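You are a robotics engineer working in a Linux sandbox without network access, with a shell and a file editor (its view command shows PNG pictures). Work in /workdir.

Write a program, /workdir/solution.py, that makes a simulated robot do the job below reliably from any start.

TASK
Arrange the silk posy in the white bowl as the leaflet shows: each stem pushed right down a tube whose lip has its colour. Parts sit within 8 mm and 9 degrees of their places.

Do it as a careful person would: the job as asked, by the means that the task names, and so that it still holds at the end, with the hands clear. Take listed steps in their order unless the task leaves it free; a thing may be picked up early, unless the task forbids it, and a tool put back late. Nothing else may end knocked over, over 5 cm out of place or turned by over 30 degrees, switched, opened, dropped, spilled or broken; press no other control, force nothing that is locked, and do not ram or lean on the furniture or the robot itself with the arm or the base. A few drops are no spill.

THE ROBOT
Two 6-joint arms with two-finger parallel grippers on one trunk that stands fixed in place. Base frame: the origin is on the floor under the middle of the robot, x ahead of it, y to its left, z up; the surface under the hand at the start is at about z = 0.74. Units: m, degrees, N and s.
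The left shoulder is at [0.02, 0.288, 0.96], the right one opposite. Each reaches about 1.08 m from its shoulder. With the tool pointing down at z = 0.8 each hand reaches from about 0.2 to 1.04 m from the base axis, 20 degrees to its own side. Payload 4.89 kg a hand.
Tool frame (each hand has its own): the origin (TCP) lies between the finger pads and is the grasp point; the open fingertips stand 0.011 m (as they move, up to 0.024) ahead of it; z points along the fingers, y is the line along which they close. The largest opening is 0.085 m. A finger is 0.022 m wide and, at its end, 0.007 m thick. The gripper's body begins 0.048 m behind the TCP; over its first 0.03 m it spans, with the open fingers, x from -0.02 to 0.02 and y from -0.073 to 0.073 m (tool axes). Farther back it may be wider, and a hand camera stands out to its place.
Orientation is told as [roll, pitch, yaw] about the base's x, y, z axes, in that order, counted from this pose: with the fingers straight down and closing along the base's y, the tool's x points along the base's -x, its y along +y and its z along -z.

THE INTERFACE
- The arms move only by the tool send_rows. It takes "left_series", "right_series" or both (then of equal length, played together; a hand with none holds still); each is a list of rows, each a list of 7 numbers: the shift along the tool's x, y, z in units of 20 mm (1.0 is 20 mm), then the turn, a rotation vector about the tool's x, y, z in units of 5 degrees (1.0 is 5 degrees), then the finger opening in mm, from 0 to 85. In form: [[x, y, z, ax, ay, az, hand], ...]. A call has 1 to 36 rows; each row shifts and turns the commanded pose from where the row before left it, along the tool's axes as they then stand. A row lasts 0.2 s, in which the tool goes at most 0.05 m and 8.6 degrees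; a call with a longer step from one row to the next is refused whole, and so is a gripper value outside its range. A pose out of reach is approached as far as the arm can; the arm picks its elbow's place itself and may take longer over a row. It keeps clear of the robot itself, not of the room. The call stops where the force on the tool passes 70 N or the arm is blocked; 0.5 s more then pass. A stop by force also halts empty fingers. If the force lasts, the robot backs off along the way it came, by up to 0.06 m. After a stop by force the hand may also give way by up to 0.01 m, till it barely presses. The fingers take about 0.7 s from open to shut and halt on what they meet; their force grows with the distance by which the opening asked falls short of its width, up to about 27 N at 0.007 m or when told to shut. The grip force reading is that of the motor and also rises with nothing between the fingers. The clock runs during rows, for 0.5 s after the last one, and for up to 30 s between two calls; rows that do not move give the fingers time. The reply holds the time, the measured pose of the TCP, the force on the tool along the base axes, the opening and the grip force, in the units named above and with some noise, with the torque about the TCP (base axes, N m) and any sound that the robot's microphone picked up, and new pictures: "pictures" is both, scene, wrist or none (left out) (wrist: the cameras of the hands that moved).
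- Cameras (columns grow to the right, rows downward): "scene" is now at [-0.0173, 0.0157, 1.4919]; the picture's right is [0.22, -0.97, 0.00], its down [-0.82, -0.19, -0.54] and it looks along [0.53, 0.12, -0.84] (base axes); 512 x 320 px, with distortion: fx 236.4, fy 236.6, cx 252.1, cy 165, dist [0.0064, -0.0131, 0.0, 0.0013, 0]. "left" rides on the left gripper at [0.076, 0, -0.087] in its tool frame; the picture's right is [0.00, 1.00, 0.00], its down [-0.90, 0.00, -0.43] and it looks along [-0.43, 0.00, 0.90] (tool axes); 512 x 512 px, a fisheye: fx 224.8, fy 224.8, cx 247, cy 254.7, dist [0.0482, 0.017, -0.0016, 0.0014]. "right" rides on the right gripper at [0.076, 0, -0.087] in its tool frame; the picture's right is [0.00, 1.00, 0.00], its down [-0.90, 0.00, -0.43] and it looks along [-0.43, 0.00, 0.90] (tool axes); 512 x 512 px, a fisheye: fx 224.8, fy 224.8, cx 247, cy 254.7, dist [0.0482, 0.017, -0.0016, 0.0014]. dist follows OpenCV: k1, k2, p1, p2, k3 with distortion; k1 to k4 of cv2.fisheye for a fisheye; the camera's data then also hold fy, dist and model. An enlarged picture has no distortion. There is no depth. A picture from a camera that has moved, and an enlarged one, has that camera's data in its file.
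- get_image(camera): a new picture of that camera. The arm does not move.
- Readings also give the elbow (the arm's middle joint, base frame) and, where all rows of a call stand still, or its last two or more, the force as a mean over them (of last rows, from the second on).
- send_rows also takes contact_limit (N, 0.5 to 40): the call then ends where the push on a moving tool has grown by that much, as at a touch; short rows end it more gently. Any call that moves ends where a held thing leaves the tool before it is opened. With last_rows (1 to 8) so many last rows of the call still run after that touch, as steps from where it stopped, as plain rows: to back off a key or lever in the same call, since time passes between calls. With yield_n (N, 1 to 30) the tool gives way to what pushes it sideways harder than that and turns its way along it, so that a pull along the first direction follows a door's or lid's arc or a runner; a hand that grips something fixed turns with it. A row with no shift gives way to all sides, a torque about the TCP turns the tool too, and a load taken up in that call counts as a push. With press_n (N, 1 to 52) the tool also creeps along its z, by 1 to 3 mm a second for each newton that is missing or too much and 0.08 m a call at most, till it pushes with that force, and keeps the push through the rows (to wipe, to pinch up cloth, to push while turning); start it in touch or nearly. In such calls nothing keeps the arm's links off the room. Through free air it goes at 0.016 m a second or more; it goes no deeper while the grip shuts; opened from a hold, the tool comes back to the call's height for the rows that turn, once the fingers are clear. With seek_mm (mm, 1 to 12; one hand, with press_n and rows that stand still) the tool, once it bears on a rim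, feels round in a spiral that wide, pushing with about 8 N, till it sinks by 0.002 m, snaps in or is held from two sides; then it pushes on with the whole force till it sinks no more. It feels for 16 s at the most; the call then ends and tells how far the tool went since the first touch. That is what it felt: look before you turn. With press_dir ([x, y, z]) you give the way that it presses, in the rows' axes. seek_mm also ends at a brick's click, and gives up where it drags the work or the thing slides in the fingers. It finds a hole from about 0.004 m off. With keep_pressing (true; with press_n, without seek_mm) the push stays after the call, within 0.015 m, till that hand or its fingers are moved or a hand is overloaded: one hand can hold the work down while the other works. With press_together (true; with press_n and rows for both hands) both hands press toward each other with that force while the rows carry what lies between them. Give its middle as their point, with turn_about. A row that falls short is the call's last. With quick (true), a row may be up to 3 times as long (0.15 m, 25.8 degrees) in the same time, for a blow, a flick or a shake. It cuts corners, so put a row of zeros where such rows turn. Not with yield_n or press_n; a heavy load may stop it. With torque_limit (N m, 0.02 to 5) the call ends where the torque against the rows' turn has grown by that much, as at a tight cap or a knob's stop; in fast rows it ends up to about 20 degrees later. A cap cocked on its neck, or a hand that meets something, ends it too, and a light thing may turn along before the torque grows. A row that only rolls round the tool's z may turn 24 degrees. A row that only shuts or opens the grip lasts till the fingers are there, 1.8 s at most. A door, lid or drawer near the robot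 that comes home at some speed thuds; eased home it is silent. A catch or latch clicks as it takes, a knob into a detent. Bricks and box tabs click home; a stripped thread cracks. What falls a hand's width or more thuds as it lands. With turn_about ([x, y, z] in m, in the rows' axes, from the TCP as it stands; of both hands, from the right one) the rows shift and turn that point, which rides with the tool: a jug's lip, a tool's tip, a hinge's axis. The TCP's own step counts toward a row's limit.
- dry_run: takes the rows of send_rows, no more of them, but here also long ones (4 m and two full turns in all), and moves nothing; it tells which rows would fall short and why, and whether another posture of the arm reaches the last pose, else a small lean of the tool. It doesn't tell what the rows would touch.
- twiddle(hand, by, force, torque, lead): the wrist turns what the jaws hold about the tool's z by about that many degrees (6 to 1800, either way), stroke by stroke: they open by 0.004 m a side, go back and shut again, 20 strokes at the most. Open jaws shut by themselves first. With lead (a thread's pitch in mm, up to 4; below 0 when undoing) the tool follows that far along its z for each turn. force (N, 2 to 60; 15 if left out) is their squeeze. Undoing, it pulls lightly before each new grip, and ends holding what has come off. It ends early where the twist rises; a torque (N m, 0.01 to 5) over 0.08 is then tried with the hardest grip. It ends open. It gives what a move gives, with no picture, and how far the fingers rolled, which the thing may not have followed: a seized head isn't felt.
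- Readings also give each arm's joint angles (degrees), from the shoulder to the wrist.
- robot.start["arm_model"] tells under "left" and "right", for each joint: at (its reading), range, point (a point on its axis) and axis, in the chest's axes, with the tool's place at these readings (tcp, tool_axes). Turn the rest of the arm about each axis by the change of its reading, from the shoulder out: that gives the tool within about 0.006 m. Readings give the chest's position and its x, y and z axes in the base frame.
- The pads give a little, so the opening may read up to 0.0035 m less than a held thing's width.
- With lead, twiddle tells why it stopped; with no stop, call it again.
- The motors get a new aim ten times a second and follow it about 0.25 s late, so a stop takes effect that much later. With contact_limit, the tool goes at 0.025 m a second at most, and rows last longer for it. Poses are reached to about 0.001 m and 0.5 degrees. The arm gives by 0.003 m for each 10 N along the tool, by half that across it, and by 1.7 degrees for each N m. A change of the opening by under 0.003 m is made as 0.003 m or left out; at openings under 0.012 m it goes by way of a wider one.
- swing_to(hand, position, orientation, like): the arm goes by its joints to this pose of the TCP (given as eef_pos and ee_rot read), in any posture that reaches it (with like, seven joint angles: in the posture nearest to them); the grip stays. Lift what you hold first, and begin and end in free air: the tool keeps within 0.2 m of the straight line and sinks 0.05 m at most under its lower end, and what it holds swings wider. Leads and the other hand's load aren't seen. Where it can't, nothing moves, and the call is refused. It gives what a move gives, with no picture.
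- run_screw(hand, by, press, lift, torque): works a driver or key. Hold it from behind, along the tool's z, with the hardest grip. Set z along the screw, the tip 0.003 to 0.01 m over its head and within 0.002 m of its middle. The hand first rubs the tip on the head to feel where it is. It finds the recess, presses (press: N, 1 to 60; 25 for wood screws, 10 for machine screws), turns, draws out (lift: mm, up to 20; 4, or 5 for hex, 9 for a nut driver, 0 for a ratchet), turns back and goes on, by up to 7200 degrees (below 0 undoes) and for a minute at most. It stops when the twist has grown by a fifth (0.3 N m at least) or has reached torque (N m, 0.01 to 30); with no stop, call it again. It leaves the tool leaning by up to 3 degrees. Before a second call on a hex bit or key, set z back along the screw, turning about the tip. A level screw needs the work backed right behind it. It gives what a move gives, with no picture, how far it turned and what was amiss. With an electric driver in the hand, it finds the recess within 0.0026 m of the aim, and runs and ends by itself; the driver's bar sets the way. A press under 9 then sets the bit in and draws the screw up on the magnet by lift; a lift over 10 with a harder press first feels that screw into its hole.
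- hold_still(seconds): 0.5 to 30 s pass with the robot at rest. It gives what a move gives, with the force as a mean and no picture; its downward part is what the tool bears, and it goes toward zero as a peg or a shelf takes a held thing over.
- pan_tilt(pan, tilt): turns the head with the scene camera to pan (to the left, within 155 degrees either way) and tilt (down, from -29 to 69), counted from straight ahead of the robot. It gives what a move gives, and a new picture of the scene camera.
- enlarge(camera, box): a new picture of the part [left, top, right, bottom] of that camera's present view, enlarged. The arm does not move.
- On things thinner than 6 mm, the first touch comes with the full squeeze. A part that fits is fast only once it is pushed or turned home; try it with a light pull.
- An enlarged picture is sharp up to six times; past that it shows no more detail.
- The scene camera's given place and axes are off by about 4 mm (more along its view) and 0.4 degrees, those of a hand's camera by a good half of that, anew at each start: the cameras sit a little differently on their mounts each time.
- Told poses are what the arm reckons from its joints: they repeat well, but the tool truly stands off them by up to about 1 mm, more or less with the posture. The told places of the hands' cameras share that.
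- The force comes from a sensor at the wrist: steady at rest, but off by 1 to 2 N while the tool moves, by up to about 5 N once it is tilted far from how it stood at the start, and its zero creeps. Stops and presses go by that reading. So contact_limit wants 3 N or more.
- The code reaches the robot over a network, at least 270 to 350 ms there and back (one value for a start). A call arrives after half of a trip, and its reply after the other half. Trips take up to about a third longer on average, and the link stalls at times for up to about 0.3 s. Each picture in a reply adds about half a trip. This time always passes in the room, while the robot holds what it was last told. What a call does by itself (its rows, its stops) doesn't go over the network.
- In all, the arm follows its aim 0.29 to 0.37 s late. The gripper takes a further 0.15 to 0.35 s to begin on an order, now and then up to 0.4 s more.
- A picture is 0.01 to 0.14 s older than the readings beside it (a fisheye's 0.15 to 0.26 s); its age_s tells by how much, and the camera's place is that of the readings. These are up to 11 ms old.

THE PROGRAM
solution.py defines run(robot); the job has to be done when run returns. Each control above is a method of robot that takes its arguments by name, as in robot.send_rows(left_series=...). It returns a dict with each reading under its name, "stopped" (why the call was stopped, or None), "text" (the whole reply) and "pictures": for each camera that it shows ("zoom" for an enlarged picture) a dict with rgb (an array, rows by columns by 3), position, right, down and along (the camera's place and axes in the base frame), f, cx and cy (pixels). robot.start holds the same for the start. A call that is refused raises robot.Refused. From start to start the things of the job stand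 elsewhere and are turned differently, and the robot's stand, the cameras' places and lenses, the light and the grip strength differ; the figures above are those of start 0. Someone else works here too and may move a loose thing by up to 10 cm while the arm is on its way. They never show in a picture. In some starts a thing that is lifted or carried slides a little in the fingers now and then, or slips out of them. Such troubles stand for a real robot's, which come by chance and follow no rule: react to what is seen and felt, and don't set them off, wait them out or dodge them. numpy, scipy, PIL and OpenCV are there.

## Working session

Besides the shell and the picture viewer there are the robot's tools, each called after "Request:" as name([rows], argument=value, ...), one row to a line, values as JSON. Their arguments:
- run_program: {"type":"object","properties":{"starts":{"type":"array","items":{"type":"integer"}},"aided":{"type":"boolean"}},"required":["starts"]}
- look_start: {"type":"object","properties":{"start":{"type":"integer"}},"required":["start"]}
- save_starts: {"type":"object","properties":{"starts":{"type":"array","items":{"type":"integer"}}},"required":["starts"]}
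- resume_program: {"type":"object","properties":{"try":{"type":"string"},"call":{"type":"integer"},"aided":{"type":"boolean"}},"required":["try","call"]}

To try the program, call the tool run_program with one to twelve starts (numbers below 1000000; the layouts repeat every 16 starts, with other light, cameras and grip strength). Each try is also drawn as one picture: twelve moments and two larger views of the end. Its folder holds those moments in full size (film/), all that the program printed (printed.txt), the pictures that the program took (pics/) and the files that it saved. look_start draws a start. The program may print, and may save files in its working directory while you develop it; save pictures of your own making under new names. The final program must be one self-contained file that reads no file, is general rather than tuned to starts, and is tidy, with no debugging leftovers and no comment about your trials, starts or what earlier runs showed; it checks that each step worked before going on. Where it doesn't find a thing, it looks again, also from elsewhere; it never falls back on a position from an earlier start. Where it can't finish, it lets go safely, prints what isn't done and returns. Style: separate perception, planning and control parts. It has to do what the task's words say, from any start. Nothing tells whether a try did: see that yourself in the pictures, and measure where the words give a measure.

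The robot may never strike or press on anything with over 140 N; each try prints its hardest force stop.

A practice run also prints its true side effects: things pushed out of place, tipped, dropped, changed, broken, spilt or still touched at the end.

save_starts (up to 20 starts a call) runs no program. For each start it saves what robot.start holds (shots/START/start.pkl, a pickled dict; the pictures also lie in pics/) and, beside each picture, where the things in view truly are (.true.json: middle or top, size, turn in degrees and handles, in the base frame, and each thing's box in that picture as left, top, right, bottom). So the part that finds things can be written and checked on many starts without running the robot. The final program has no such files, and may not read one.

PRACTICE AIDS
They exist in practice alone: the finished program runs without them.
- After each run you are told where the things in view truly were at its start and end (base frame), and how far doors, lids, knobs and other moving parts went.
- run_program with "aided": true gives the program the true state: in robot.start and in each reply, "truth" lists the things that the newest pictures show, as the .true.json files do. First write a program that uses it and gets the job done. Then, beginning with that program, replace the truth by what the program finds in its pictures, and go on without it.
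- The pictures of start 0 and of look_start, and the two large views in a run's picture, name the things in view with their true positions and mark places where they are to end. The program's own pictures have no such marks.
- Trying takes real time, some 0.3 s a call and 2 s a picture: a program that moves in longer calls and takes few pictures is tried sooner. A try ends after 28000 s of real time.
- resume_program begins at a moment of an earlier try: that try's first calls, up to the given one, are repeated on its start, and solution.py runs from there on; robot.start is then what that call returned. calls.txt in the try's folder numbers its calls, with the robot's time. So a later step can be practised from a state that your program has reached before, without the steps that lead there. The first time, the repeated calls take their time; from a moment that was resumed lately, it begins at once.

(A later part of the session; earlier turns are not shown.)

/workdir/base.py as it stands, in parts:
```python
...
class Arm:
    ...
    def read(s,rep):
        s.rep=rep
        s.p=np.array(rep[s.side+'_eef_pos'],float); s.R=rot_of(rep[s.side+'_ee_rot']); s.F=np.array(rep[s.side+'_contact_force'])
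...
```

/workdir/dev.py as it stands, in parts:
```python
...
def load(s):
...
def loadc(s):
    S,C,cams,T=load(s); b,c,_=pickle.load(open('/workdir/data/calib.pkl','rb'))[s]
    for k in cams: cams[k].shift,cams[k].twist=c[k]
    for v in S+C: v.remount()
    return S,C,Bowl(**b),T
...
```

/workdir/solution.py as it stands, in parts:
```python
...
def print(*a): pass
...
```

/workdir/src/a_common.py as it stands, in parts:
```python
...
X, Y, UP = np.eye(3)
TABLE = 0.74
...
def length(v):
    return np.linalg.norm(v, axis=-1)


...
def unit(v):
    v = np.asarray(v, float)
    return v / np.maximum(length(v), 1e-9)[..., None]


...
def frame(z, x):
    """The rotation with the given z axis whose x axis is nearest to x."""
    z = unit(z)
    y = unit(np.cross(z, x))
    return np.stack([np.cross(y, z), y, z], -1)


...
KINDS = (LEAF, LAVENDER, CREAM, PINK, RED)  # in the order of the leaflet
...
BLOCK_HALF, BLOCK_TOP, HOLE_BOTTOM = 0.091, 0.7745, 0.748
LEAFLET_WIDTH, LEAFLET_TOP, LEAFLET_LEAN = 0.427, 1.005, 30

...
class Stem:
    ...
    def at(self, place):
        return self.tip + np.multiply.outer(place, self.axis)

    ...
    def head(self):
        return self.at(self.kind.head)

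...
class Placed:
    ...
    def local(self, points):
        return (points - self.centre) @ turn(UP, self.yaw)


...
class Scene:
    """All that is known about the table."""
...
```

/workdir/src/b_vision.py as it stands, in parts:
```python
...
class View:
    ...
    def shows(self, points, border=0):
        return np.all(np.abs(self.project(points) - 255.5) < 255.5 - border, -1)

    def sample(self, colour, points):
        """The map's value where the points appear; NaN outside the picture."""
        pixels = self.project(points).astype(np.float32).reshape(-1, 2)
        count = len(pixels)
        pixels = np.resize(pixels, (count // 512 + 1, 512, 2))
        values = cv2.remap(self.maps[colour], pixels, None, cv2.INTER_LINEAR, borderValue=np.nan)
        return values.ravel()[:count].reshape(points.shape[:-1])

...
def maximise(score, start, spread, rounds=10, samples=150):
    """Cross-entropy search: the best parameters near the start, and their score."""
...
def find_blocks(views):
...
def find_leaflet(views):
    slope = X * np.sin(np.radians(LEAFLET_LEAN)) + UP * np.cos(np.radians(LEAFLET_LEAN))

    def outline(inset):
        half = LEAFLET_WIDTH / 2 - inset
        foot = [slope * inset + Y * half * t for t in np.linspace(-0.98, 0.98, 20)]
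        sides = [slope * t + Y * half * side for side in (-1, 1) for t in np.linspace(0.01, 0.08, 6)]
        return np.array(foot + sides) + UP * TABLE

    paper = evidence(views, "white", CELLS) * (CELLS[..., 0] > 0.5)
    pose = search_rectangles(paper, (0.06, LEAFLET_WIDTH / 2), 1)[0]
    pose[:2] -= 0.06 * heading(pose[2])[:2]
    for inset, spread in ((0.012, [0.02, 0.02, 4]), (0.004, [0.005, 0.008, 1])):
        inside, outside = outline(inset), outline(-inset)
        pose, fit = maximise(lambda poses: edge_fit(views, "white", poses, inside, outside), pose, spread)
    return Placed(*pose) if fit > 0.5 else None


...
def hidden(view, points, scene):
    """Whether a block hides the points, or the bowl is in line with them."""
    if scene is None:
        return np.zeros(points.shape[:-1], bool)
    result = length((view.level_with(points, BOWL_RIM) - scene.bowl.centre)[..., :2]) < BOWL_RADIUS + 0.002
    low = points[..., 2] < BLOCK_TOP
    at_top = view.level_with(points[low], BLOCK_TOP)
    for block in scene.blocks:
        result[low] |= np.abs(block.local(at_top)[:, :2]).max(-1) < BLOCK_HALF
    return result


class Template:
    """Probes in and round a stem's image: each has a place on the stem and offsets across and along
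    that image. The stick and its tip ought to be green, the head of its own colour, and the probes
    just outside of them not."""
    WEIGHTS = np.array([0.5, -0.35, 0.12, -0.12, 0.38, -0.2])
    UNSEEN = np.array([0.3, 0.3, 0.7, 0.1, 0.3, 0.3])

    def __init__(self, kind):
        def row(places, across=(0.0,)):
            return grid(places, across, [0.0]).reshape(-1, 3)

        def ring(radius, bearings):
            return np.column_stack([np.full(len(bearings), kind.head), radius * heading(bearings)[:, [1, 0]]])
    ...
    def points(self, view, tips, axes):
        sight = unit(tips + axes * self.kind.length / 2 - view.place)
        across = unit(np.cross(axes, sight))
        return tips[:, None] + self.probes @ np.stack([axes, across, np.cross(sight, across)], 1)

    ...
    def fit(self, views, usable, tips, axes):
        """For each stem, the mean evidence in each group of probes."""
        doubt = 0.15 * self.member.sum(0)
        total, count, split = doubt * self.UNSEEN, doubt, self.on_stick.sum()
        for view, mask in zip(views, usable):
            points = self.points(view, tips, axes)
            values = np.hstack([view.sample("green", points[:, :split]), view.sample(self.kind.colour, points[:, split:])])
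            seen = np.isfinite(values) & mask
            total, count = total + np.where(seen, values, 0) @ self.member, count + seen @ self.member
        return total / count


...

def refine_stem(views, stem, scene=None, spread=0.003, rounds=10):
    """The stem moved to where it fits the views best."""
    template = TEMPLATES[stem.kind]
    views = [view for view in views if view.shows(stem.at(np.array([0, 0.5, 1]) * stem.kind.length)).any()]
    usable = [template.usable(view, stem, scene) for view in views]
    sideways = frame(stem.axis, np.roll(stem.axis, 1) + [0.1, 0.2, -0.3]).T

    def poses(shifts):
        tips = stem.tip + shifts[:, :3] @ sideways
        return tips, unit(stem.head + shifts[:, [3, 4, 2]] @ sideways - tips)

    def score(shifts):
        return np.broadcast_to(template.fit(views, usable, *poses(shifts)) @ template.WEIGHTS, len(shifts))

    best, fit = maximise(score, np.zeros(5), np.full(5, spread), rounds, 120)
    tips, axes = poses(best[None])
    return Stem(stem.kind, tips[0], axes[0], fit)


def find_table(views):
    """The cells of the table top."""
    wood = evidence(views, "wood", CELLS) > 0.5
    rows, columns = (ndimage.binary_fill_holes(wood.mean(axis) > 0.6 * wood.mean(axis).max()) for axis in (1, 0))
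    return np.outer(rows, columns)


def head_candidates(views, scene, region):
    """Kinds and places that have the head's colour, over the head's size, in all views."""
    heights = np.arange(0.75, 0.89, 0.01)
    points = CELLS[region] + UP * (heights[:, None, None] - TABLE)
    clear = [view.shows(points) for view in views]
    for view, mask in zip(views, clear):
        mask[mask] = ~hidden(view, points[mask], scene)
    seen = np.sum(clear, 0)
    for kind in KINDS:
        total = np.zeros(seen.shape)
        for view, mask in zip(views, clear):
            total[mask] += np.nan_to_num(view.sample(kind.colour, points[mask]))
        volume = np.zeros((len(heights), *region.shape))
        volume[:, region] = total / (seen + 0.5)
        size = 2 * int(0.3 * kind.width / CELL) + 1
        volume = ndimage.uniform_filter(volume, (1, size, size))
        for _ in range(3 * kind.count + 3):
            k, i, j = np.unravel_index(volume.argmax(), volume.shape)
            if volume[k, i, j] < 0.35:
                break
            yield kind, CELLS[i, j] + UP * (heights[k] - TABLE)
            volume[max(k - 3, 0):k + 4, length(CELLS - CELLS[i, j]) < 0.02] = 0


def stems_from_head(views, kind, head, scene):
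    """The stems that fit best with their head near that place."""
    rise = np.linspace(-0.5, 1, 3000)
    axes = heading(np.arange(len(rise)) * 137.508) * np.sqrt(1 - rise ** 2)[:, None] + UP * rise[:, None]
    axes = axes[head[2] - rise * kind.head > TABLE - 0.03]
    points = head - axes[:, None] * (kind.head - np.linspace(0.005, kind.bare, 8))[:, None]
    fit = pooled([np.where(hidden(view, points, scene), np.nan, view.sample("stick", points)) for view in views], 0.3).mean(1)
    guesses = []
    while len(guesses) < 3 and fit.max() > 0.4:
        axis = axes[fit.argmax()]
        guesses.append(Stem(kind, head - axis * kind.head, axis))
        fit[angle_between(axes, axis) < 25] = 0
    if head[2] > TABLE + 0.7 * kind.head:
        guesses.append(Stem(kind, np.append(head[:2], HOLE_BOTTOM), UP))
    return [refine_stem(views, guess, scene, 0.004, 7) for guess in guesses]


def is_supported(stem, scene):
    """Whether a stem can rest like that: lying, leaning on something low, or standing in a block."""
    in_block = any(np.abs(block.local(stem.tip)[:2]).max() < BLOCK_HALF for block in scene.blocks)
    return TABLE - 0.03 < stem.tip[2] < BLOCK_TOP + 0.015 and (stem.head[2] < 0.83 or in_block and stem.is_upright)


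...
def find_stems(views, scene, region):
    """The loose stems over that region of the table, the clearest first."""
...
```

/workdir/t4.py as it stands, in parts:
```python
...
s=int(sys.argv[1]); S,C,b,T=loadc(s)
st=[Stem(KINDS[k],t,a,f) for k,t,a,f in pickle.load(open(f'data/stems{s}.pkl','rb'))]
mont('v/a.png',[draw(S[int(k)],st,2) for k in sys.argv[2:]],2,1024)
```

View /workdir/v/a.png

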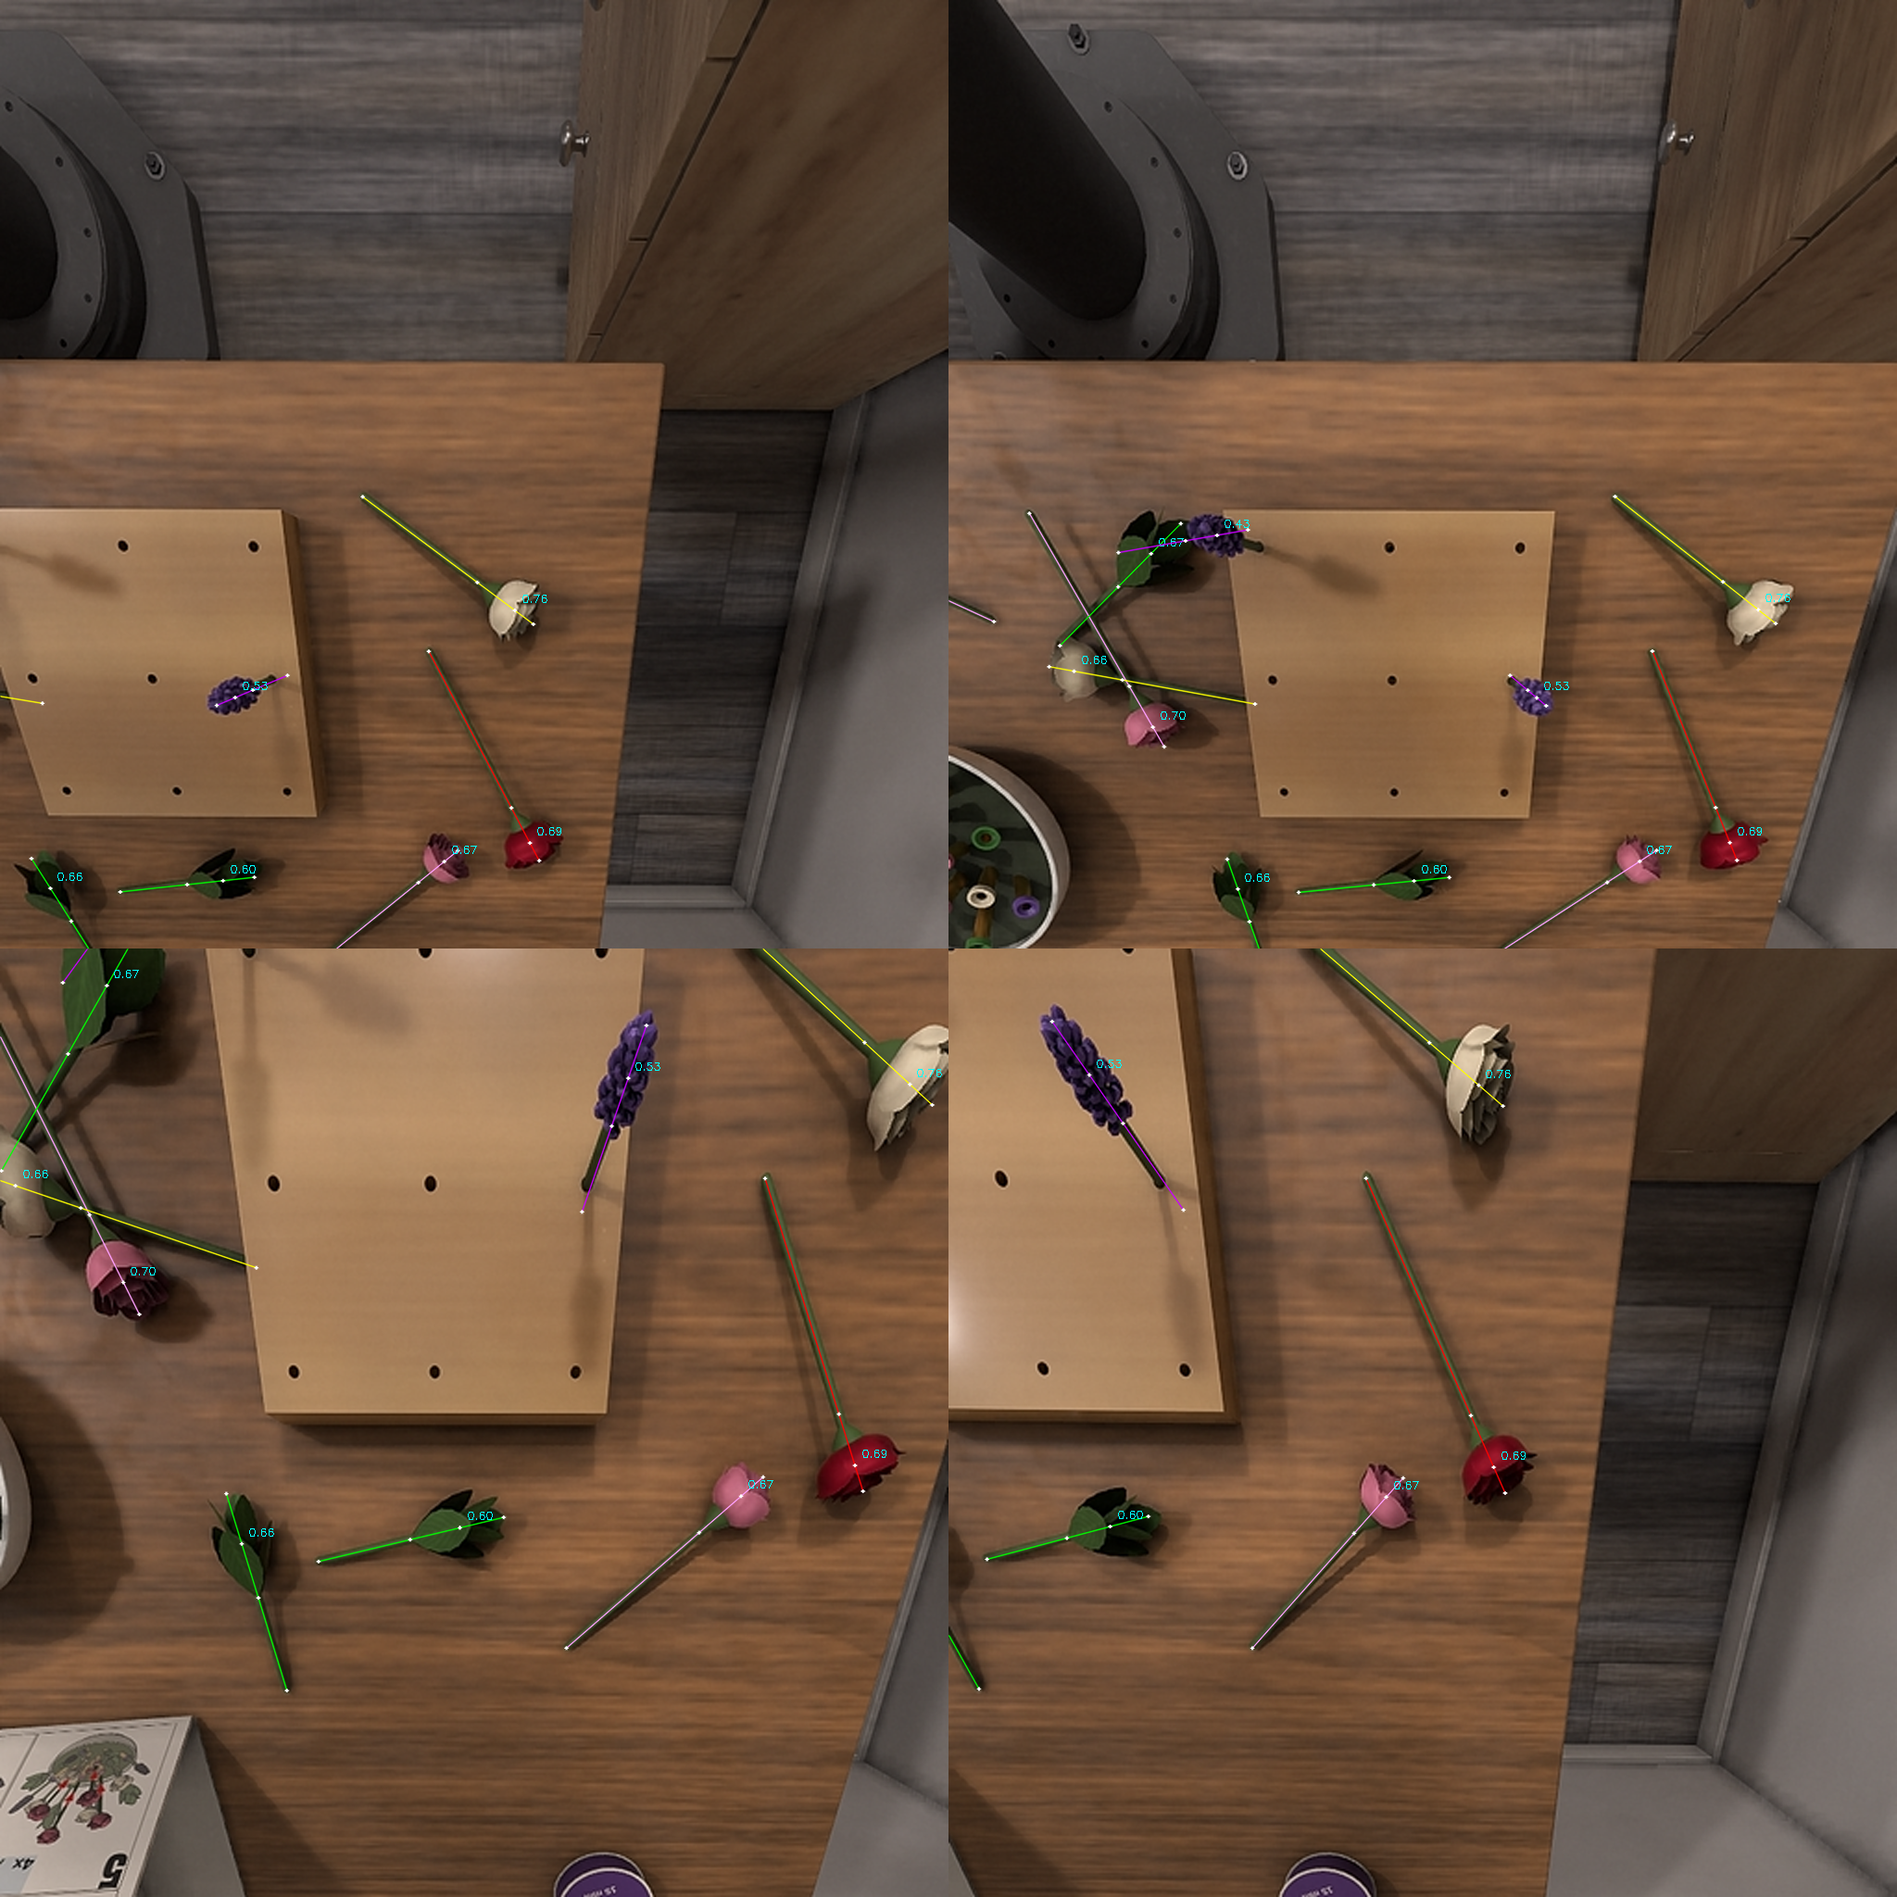

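```bash
cd /workdir && cat > t5.py <<'E'
from dev import *
for s in range(16):
    S,C,b,T=loadc(s); B=find_blocks(S)
    for t in T:
        if t['tilt']<60 and 'bowl' not in t['name']:
            c=np.array(t['centre']); k=min(B,key=lambda b:length(b.centre-c))
            if s in (0,6,13,7) or 'lav' not in t['name']: print(s,t['name'],t['centre'],t['tilt'],t['foot_top_z'],k.local(c).round(3))
E
python3 t5.py
```

```text
0 lavender stem [0.391, 0.394, 0.808] 1 [0.748, 0.867] [-0.072 -0.075  0.068]
0 lavender stem [0.419, -0.201, 0.808] 1 [0.748, 0.867] [-0.072 -0.073  0.068]
0 lavender stem [0.463, 0.544, 0.808] 1 [0.748, 0.867] [-0.001  0.075  0.068]
0 lavender stem [0.519, -0.071, 0.808] 1 [0.748, 0.867] [-0.001  0.074  0.068]
6 leaf sprig [0.392, -0.027, 0.801] 5 [0.738, 0.865] [-0.071  0.093  0.061]
6 lavender stem [0.391, 0.394, 0.808] 1 [0.748, 0.867] [-0.073 -0.074  0.068]
6 lavender stem [0.392, -0.195, 0.808] 1 [0.748, 0.867] [-0.071 -0.075  0.068]
6 lavender stem [0.463, 0.544, 0.808] 1 [0.748, 0.867] [-0.001  0.076  0.068]
6 lavender stem [0.462, -0.047, 0.808] 1 [0.748, 0.867] [-0.001  0.073  0.068]
7 lavender stem [0.391, 0.394, 0.808] 1 [0.748, 0.867] [-0.072 -0.074  0.068]
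7 lavender stem [0.42, -0.237, 0.808] 1 [0.748, 0.867] [-0.071 -0.075  0.068]
7 lavender stem [0.463, 0.544, 0.808] 1 [0.748, 0.867] [-0.     0.076  0.068]
7 lavender stem [0.476, -0.084, 0.808] 2 [0.748, 0.867] [-0.002  0.073  0.068]
13 lavender stem [0.391, 0.344, 0.808] 1 [0.748, 0.867] [-0.073 -0.074  0.068]
13 lavender stem [0.364, -0.293, 0.808] 1 [0.748, 0.867] [-0.071 -0.073  0.068]
13 lavender stem [0.463, 0.494, 0.808] 1 [0.748, 0.867] [-0.001  0.076  0.068]
13 lavender stem [0.429, -0.143, 0.808] 1 [0.748, 0.867] [-0.001  0.075  0.068]
13 cream rose [0.534, 0.417, 0.81] 3 [0.747, 0.874] [ 0.07  -0.001  0.07 ]
```

```bash
cd /workdir && python3 - <<'E'
p='src/b_vision.py'; s=open(p).read()
s=s.replace('''    """Whether a block hides the points, or the bowl is in line with them."""''','''    """Whether a block hides the points, or the bowl or the leaflet is in line with them."""''')
s=s.replace('''    low = points[..., 2] < BLOCK_TOP
''','''    if scene.leaflet:
        eye = scene.leaflet.local(view.place)
        rays = scene.leaflet.local(points) - eye
        hit = eye - rays * (eye @ LEAFLET_FACE / np.minimum(rays @ LEAFLET_FACE, -1e-6))[..., None]
        result |= (np.abs(hit[..., 1]) < LEAFLET_WIDTH / 2 + 0.003) & (hit[..., 2] > -0.002)
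    low = points[..., 2] < BLOCK_TOP
''')
s=s.replace("slope = X * np.sin(np.radians(LEAFLET_LEAN)) + UP * np.cos(np.radians(LEAFLET_LEAN))","slope = np.cross(Y, LEAFLET_FACE)")
s=s.replace("volume = ndimage.uniform_filter(volume, (1, size, size))","volume = ndimage.uniform_filter(volume, (1, size, size)) - 0.7 * ndimage.uniform_filter(volume, (1, 21, 21))")
s=s.replace("if volume[k, i, j] < 0.35:","if volume[k, i, j] < 0.3:")
s=s.replace("WEIGHTS = np.array([0.5, -0.35, 0.12, -0.12, 0.38, -0.2])","WEIGHTS = np.array([0.5, -0.45, 0.12, -0.12, 0.38, -0.2])\n    STICK_FIRST = WEIGHTS * [1, 1, 1, 1, 0.25, 0.25]")
s=s.replace("def refine_stem(views, stem, scene=None, spread=0.003, rounds=10):","def refine_stem(views, stem, scene=None, spread=0.003, rounds=10, weights=Template.WEIGHTS):")
s=s.replace('''        tips = stem.tip + shifts[:, :3] @ sideways
        return tips, unit(stem.head + shifts[:, [3, 4, 2]] @ sideways - tips)

    def score(shifts):
        return np.broadcast_to(template.fit(views, usable, *poses(shifts)) @ template.WEIGHTS, len(shifts))

    best, fit = maximise(score, np.zeros(5), np.full(5, spread), rounds, 120)
    tips, axes = poses(best[None])
    return Stem(stem.kind, tips[0], axes[0], fit)
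''','''        tips = stem.tip + shifts[:, :3] @ sideways
        axes = unit(stem.head + shifts[:, [3, 4, 2]] @ sideways - tips)
        if standing:
            tips[:, 2] = np.clip(tips[:, 2], TABLE, HOLE_BOTTOM)
        return tips, axes

    def fits(shifts):
        return template.fit(views, usable, *poses(shifts))

    best = maximise(lambda shifts: fits(shifts) @ weights, np.zeros(5), np.full(5, spread), rounds, 120)[0][None]
    tips, axes = poses(best)
    return Stem(stem.kind, tips[0], axes[0], float(fits(best)[0] @ Template.WEIGHTS))
''')
s=s.replace("    sideways = frame(stem.axis,","    standing = scene is not None and stem.is_upright\n    sideways = frame(stem.axis,")
s=s.replace("total, count, split = doubt * self.UNSEEN, doubt, self.on_stick.sum()","total, count, split = np.tile(doubt * self.UNSEEN, (len(tips), 1)), doubt, self.on_stick.sum()")
s=s.replace('''    in_block = any(np.abs(block.local(stem.tip)[:2]).max() < BLOCK_HALF for block in scene.blocks)
    return TABLE - 0.03 < stem.tip[2] < BLOCK_TOP + 0.015 and (stem.head[2] < 0.83 or in_block and stem.is_upright)
''','''    if stem.is_upright:
        return any(np.abs(block.local(stem.tip)[:2]).max() < BLOCK_HALF + 0.015 for block in scene.blocks)
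    return TABLE - 0.03 < stem.tip[2] < BLOCK_TOP + 0.015 and stem.head[2] < 0.83
''').replace("or standing in a block.","or standing at a block.")
s=s.replace('''    if head[2] > TABLE + 0.7 * kind.head:
''','''    if head[2] > TABLE + 0.6 * kind.head:
''')
open(p,'w').write(s)
p='src/a_common.py'; s=open(p).read()
s=s.replace("LEAFLET_WIDTH, LEAFLET_TOP, LEAFLET_LEAN = 0.427, 1.005, 30","LEAFLET_WIDTH, LEAFLET_TOP = 0.427, 1.005\nLEAFLET_FACE = unit([-0.866, 0, 0.5])  # the normal of its slanted front, in its own axes")
open(p,'w').write(s)
E
cat > t3.py <<'E'
from dev import *
for s in map(int,sys.argv[1:]):
    S,C,b,T=loadc(s); t0=time.time()
    sc=Scene(b,find_leaflet(S),find_blocks(S)); st=find_stems(S,sc,ndimage.binary_dilation(find_table(S),iterations=12)); o=[]
    for k in KINDS:
        o.append('| '+k.name[:4])
        for x in st:
            if x.kind is k:
                c=x.at(k.length/2); ts=[length(np.array(t['centre'])-c) for t in T if t['name']==k.name]
                e=min(ts+[1]); o.append(f"{x.score*100:.0f}"+('' if e<.007 else f'(e{e*1000:.0f})' if e<.03 else '?'))
    print(s,len(sc.blocks),round(time.time()-t0),*o)
    pickle.dump([(KINDS.index(x.kind),x.tip,x.axis,x.score) for x in st],open(f'data/stems{s}.pkl','wb'))
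E
cat > all.sh <<'E'
python3 $1 0 1 2 3 4 5 6 7 > o1.txt 2>&1 & python3 $1 8 9 10 11 12 13 14 15 > o2.txt 2>&1; wait; cat o1.txt o2.txt
E
export OMP_NUM_THREADS=1; bash all.sh t3.py
```

```text
0 2 5 | leaf 73 68 63 58 | lave 55 51 50 48 | crea 75 68 68 65 | pink 81? 75 65 58 | red  61?
1 2 5 | leaf 74 73(e10) 71 67 | lave 52 50 49 45 | crea 72 68 68 64 | pink 71 58 57? 56 | red  63?
2 2 5 | leaf 76 69 61 61 | lave 51 51 50 44 | crea 72 66 64 62 | pink 66 66 64 59? | red  65?
3 2 7 | leaf 73 66 66 60 | lave 54 53 49 48 | crea 76 69 68 65 | pink 73 70? 69 66 | red  69?
4 2 6 | leaf 77 71 68 63 | lave 53 52 49 47 | crea 72 69 65 59 | pink 69 66 65 59? | red  68?
5 2 7 | leaf 75 69 63 63 | lave 51 51 50 45 | crea 67 67 60 57 | pink 67 66 65 62? | red  57?
6 2 6 | leaf 73 66 59 51(e12) | lave 55 48 48(e8) 47 | crea 74 69 68 60 | pink 71 63? 58 54 | red  57?
7 2 5 | leaf 73 72 68 61 | lave 55 55 54 52 | crea 79 72 71 69 | pink 77 67 66 66? | red  65?
8 2 6 | leaf 69 67 62 59 33? | lave 53 50 50 46 | crea 71 69 63 58 | pink 70 70 67? 64 | red  62?
9 2 6 | leaf 72 72 66 64 | lave 53 52 51 47 | crea 75 71 68 65 | pink 75 71 71 67? | red  64?
10 2 6 | leaf 69 66 57 57 | lave 50 46 46 45 | crea 75 74 72 59 | pink 70 68 64 55? | red  63?
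11 2 6 | leaf 65 58 57 57 | lave 50 49 47 45(e7) | crea 74 68 64 52 | pink 66 66 65 58? | red  67?
12 2 6 | leaf 73 67 61 61 38? | lave 54 50 49 47 | crea 72 67 65 61 | pink 77 73 68 61? | red  64?
13 2 6 | leaf 74 72 62 57 | lave 54 52 51 48 | crea 70 66 61 53 | pink 67 62? 61 57 | red  66?
14 2 6 | leaf 72 59 57 56 | lave 52 50 50 42(e7) | crea 71 66 65 60 | pink 71 69 65? 64 38? | red  71?
15 2 5 | leaf 68 60 60 56 | lave 52 49 48 46(e8) | crea 70 68 67 62 | pink 70 61? 57 55 | red  68?
```

```bash
cd /workdir
cat > t5.py <<'E'
from dev import *
prof={k:[] for k in KINDS}; wid={k:[] for k in KINDS}; wall=[]
ss=np.arange(-.006,.175,.002); ww=np.arange(-.03,.0301,.001)
for s in range(0,16):
    S,C,b,T=loadc(s); sc=Scene(b,find_leaflet(S),find_blocks(S))
    st=[Stem(KINDS[k],t,a,f) for k,t,a,f in pickle.load(open(f'data/stems{s}.pkl','rb'))]
    for x in st:
        if x.score<.55 or x.is_upright: continue
        for v in S+C:
            sight=unit(x.head-v.place)
            if abs(sight@x.axis)<.15 and v.shows(x.at(ss),20).all():
                P=x.at(ss)[:,None]+unit(np.cross(x.axis,sight))*ww[:,None]
                prof[x.kind].append(np.dstack([v.sample('green',P),v.sample(x.kind.colour,P),1-v.sample('wood',P)]))
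    for v in S:
        d=(v.place-b.centre)*[1,1,0]
        if length(d)>.2:
            P=b.centre+unit(d)*np.arange(.05,.095,.001)[:,None]
            if v.shows(P).all(): wall.append((length(d),v.sample('wood',P)))
ims=[cv2.resize((np.nanmean(prof[k],0)*255).astype('u1')[...,[2,0,1]],None,fx=5,fy=10,interpolation=cv2.INTER_NEAREST) for k in KINDS if prof[k]]
im=np.hstack(ims).copy()
for t in range(0,180,10): y=int((t+7)/2*10); cv2.line(im,(0,y),(im.shape[1],y),(90,90,90)); cv2.putText(im,str(t),(2,y-2),0,.45,(255,255,255))
cv2.imwrite('v/a.png',im)
for lo,hi in ((.2,.25),(.25,.3),(.3,.5)):
    m=np.mean([w for d,w in wall if lo<d<hi],0); print(lo,50+np.argmax(m>.5))
E
python3 t5.py
```

```text
0.2 64
0.25 60
0.3 57
```

View /workdir/v/a.png

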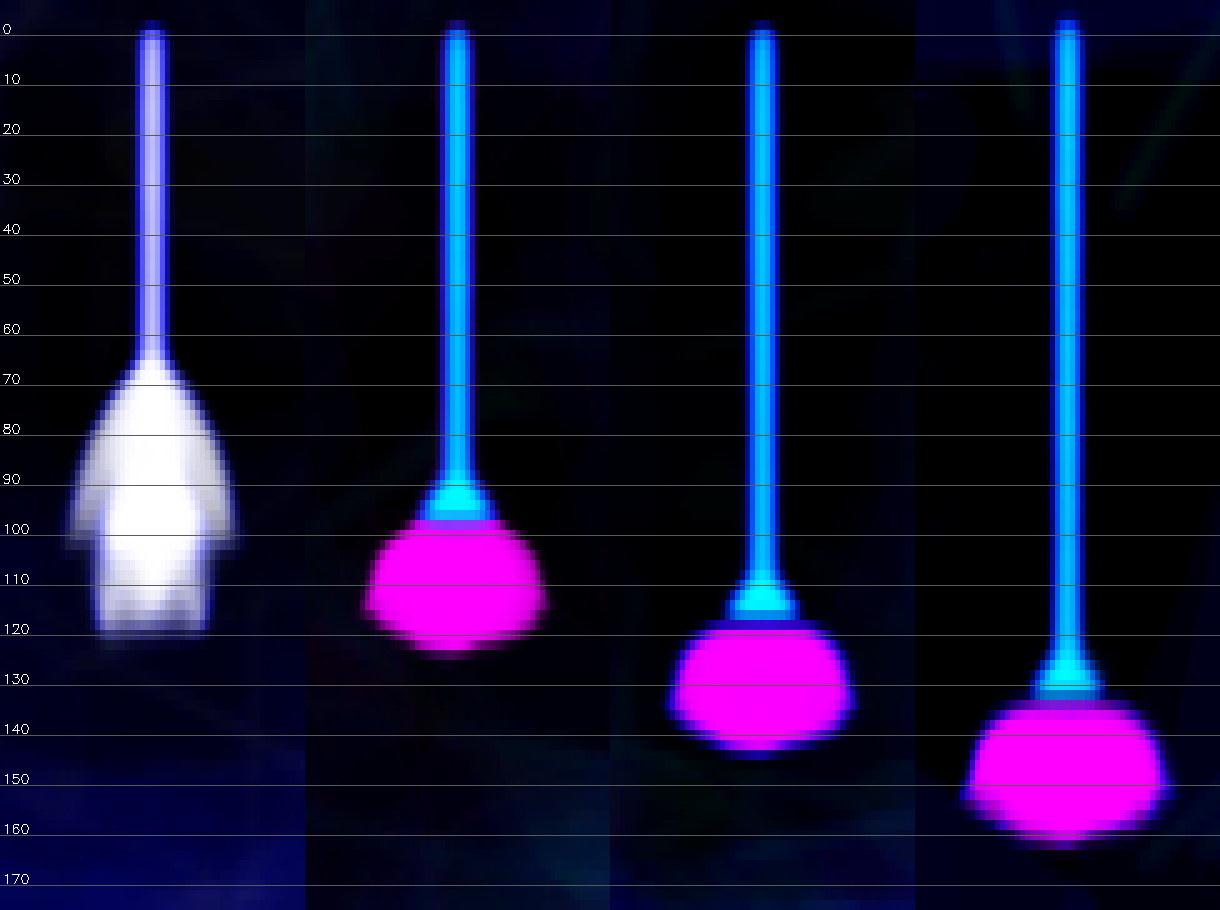

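```bash
cd /workdir && ls && cat src/a_common.py
```

```text
all.sh
base.py
data
dev.py
exp1.py
exp2.py
exp3.py
exp4.py
fitbowl.py
fitbowl2.py
mont.py
o1.txt
o2.txt
pics
runs
shots
solution.py
src
start0
t.py
t2.py
t3.py
t4.py
t5.py
v
"""Arranges the silk posy in the white bowl, in the order of the leaflet.

Perception finds the bowl, the blocks, the leaflet and the stems in pictures of
the two hand cameras. Planning chooses grips, a hand-over and paths that keep
clear of all these. Control moves the arms and checks every step.

Lengths are in metres and angles in degrees, in the robot's base frame.
"""
from dataclasses import dataclass, field, replace
from itertools import product

import cv2
import numpy as np
from scipy import ndimage
from scipy.optimize import least_squares
from scipy.spatial.transform import Rotation

# =============================================================================
# Geometry, and the shapes of the things
# =============================================================================

X, Y, UP = np.eye(3)
TABLE = 0.74
RANDOM = np.random.default_rng(0)


def length(v):
    return np.linalg.norm(v, axis=-1)


def dot(a, b):
    return np.sum(a * b, axis=-1)


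def unit(v):
    v = np.asarray(v, float)
    return v / np.maximum(length(v), 1e-9)[..., None]


def heading(degrees):
    """The level unit vector at that bearing."""
    a = np.radians(degrees)
    return np.stack([np.cos(a), np.sin(a), np.zeros_like(a)], -1)


def turn(axis, degrees):
    return Rotation.from_rotvec(unit(axis) * np.radians(degrees)).as_matrix()


def frame(z, x):
    """The rotation with the given z axis whose x axis is nearest to x."""
    z = unit(z)
    y = unit(np.cross(z, x))
    return np.stack([np.cross(y, z), y, z], -1)


def angle_between(a, b):
    return np.degrees(np.arccos(np.clip(dot(unit(a), unit(b)), -1, 1)))


def grid(*ranges):
    """All combinations of the given values, along the last axis."""
    return np.stack(np.meshgrid(*ranges, indexing="ij"), -1)


@dataclass(frozen=True)
class Kind:
    """A kind of stem. Places along it count from the tip of its stick."""
    name: str
    count: int
    length: float
    bare: float      # length of the bare stick
    head: float      # place of the middle of the head
    width: float     # of the head
    colour: str      # of the head
    lip: str         # colour of the lips of its tubes
    ring: tuple      # those lips in the bowl: radius, height, outward lean, bearing


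LEAF = Kind("leaf sprig", 4, 0.122, 0.063, 0.095, 0.036, "green", "lime", (0.062, 0.8118, 36, 0))
LAVENDER = Kind("lavender stem", 4, 0.119, 0.068, 0.095, 0.015, "purple", "purple", (0.0714, 0.8117, 36, 45))
CREAM = Kind("cream rose", 4, 0.125, 0.083, 0.111, 0.040, "cream", "cream", (0.0447, 0.8154, 24, 45))
PINK = Kind("pink rose", 4, 0.145, 0.103, 0.131, 0.040, "pink", "pink", (0.026, 0.8169, 15.5, 0))
RED = Kind("red rose", 1, 0.162, 0.118, 0.147, 0.044, "red", "red", (0.0, 0.8179, 0, 0))
KINDS = (LEAF, LAVENDER, CREAM, PINK, RED)  # in the order of the leaflet
TUBES = [(kind, 90 * i) for kind in KINDS for i in range(kind.count)]

STICK_RADIUS = 0.0023
TUBE_DEPTH = 0.027
LIP_RADIUS, LIP_HEIGHT = 0.0076, 0.0045
BOWL_RADIUS, BOWL_RIM = 0.081, 0.791
BLOCK_HALF, BLOCK_TOP, HOLE_BOTTOM = 0.091, 0.7745, 0.748
LEAFLET_WIDTH, LEAFLET_TOP = 0.427, 1.005
LEAFLET_FACE = unit([-0.866, 0, 0.5])  # the normal of its slanted front, in its own axes


@dataclass(eq=False)
class Stem:
    kind: Kind
    tip: np.ndarray
    axis: np.ndarray  # from the tip to the head
    score: float = 1.0

    def at(self, place):
        return self.tip + np.multiply.outer(place, self.axis)

    @property
    def head(self):
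        return self.at(self.kind.head)

    @property
    def is_upright(self):
        return self.axis[2] > 0.9

    def spheres(self):
        """Centres and radii of spheres that fill the stem's shape."""
        kind = self.kind
        if kind is LEAF:
            head = [(0.070, 0.007), (0.082, 0.014), (0.095, 0.018), (0.106, 0.017)]
        elif kind is LAVENDER:
            head = [(place, 0.0078) for place in np.linspace(0.077, 0.112, 6)]
        else:
            head = [(kind.bare + 0.004, 0.004), (kind.bare + 0.011, 0.008), (kind.head - 0.002, kind.width / 2)]
        places, radii = np.array([(place, STICK_RADIUS) for place in np.arange(0.002, kind.bare, 0.004)] + head).T
        return self.at(places), radii


@dataclass
class Placed:
    """Where a thing stands on the table, and how it is turned."""
    x: float
    y: float
    yaw: float

    @property
    def centre(self):
        return np.array([self.x, self.y, TABLE])

    def local(self, points):
        return (points - self.centre) @ turn(UP, self.yaw)


class Bowl(Placed):
    def tube(self, index):
        """The middle of the top of a tube's lip, and the tube's upward axis."""
        kind, step = TUBES[index]
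        radius, height, lean, bearing = kind.ring
        out, lean = heading(self.yaw + bearing + step), np.radians(lean)
        return self.centre + out * radius + UP * (height - TABLE), out * np.sin(lean) + UP * np.cos(lean)

    def seated(self, index):
        """The stem as it stands when it is right down that tube."""
        lip, axis = self.tube(index)
        return Stem(TUBES[index][0], lip - axis * TUBE_DEPTH, axis)


@dataclass
class Scene:
    """All that is known about the table."""
    bowl: Bowl = None
    leaflet: Placed = None  # the middle of its lower front edge
    blocks: list = field(default_factory=list)
    loose: list = field(default_factory=list)  # stems that are not yet in the bowl
    filled: set = field(default_factory=set)   # tubes that hold their stem
    bare: np.ndarray = None                    # over CELLS: where the table's wood shows
```

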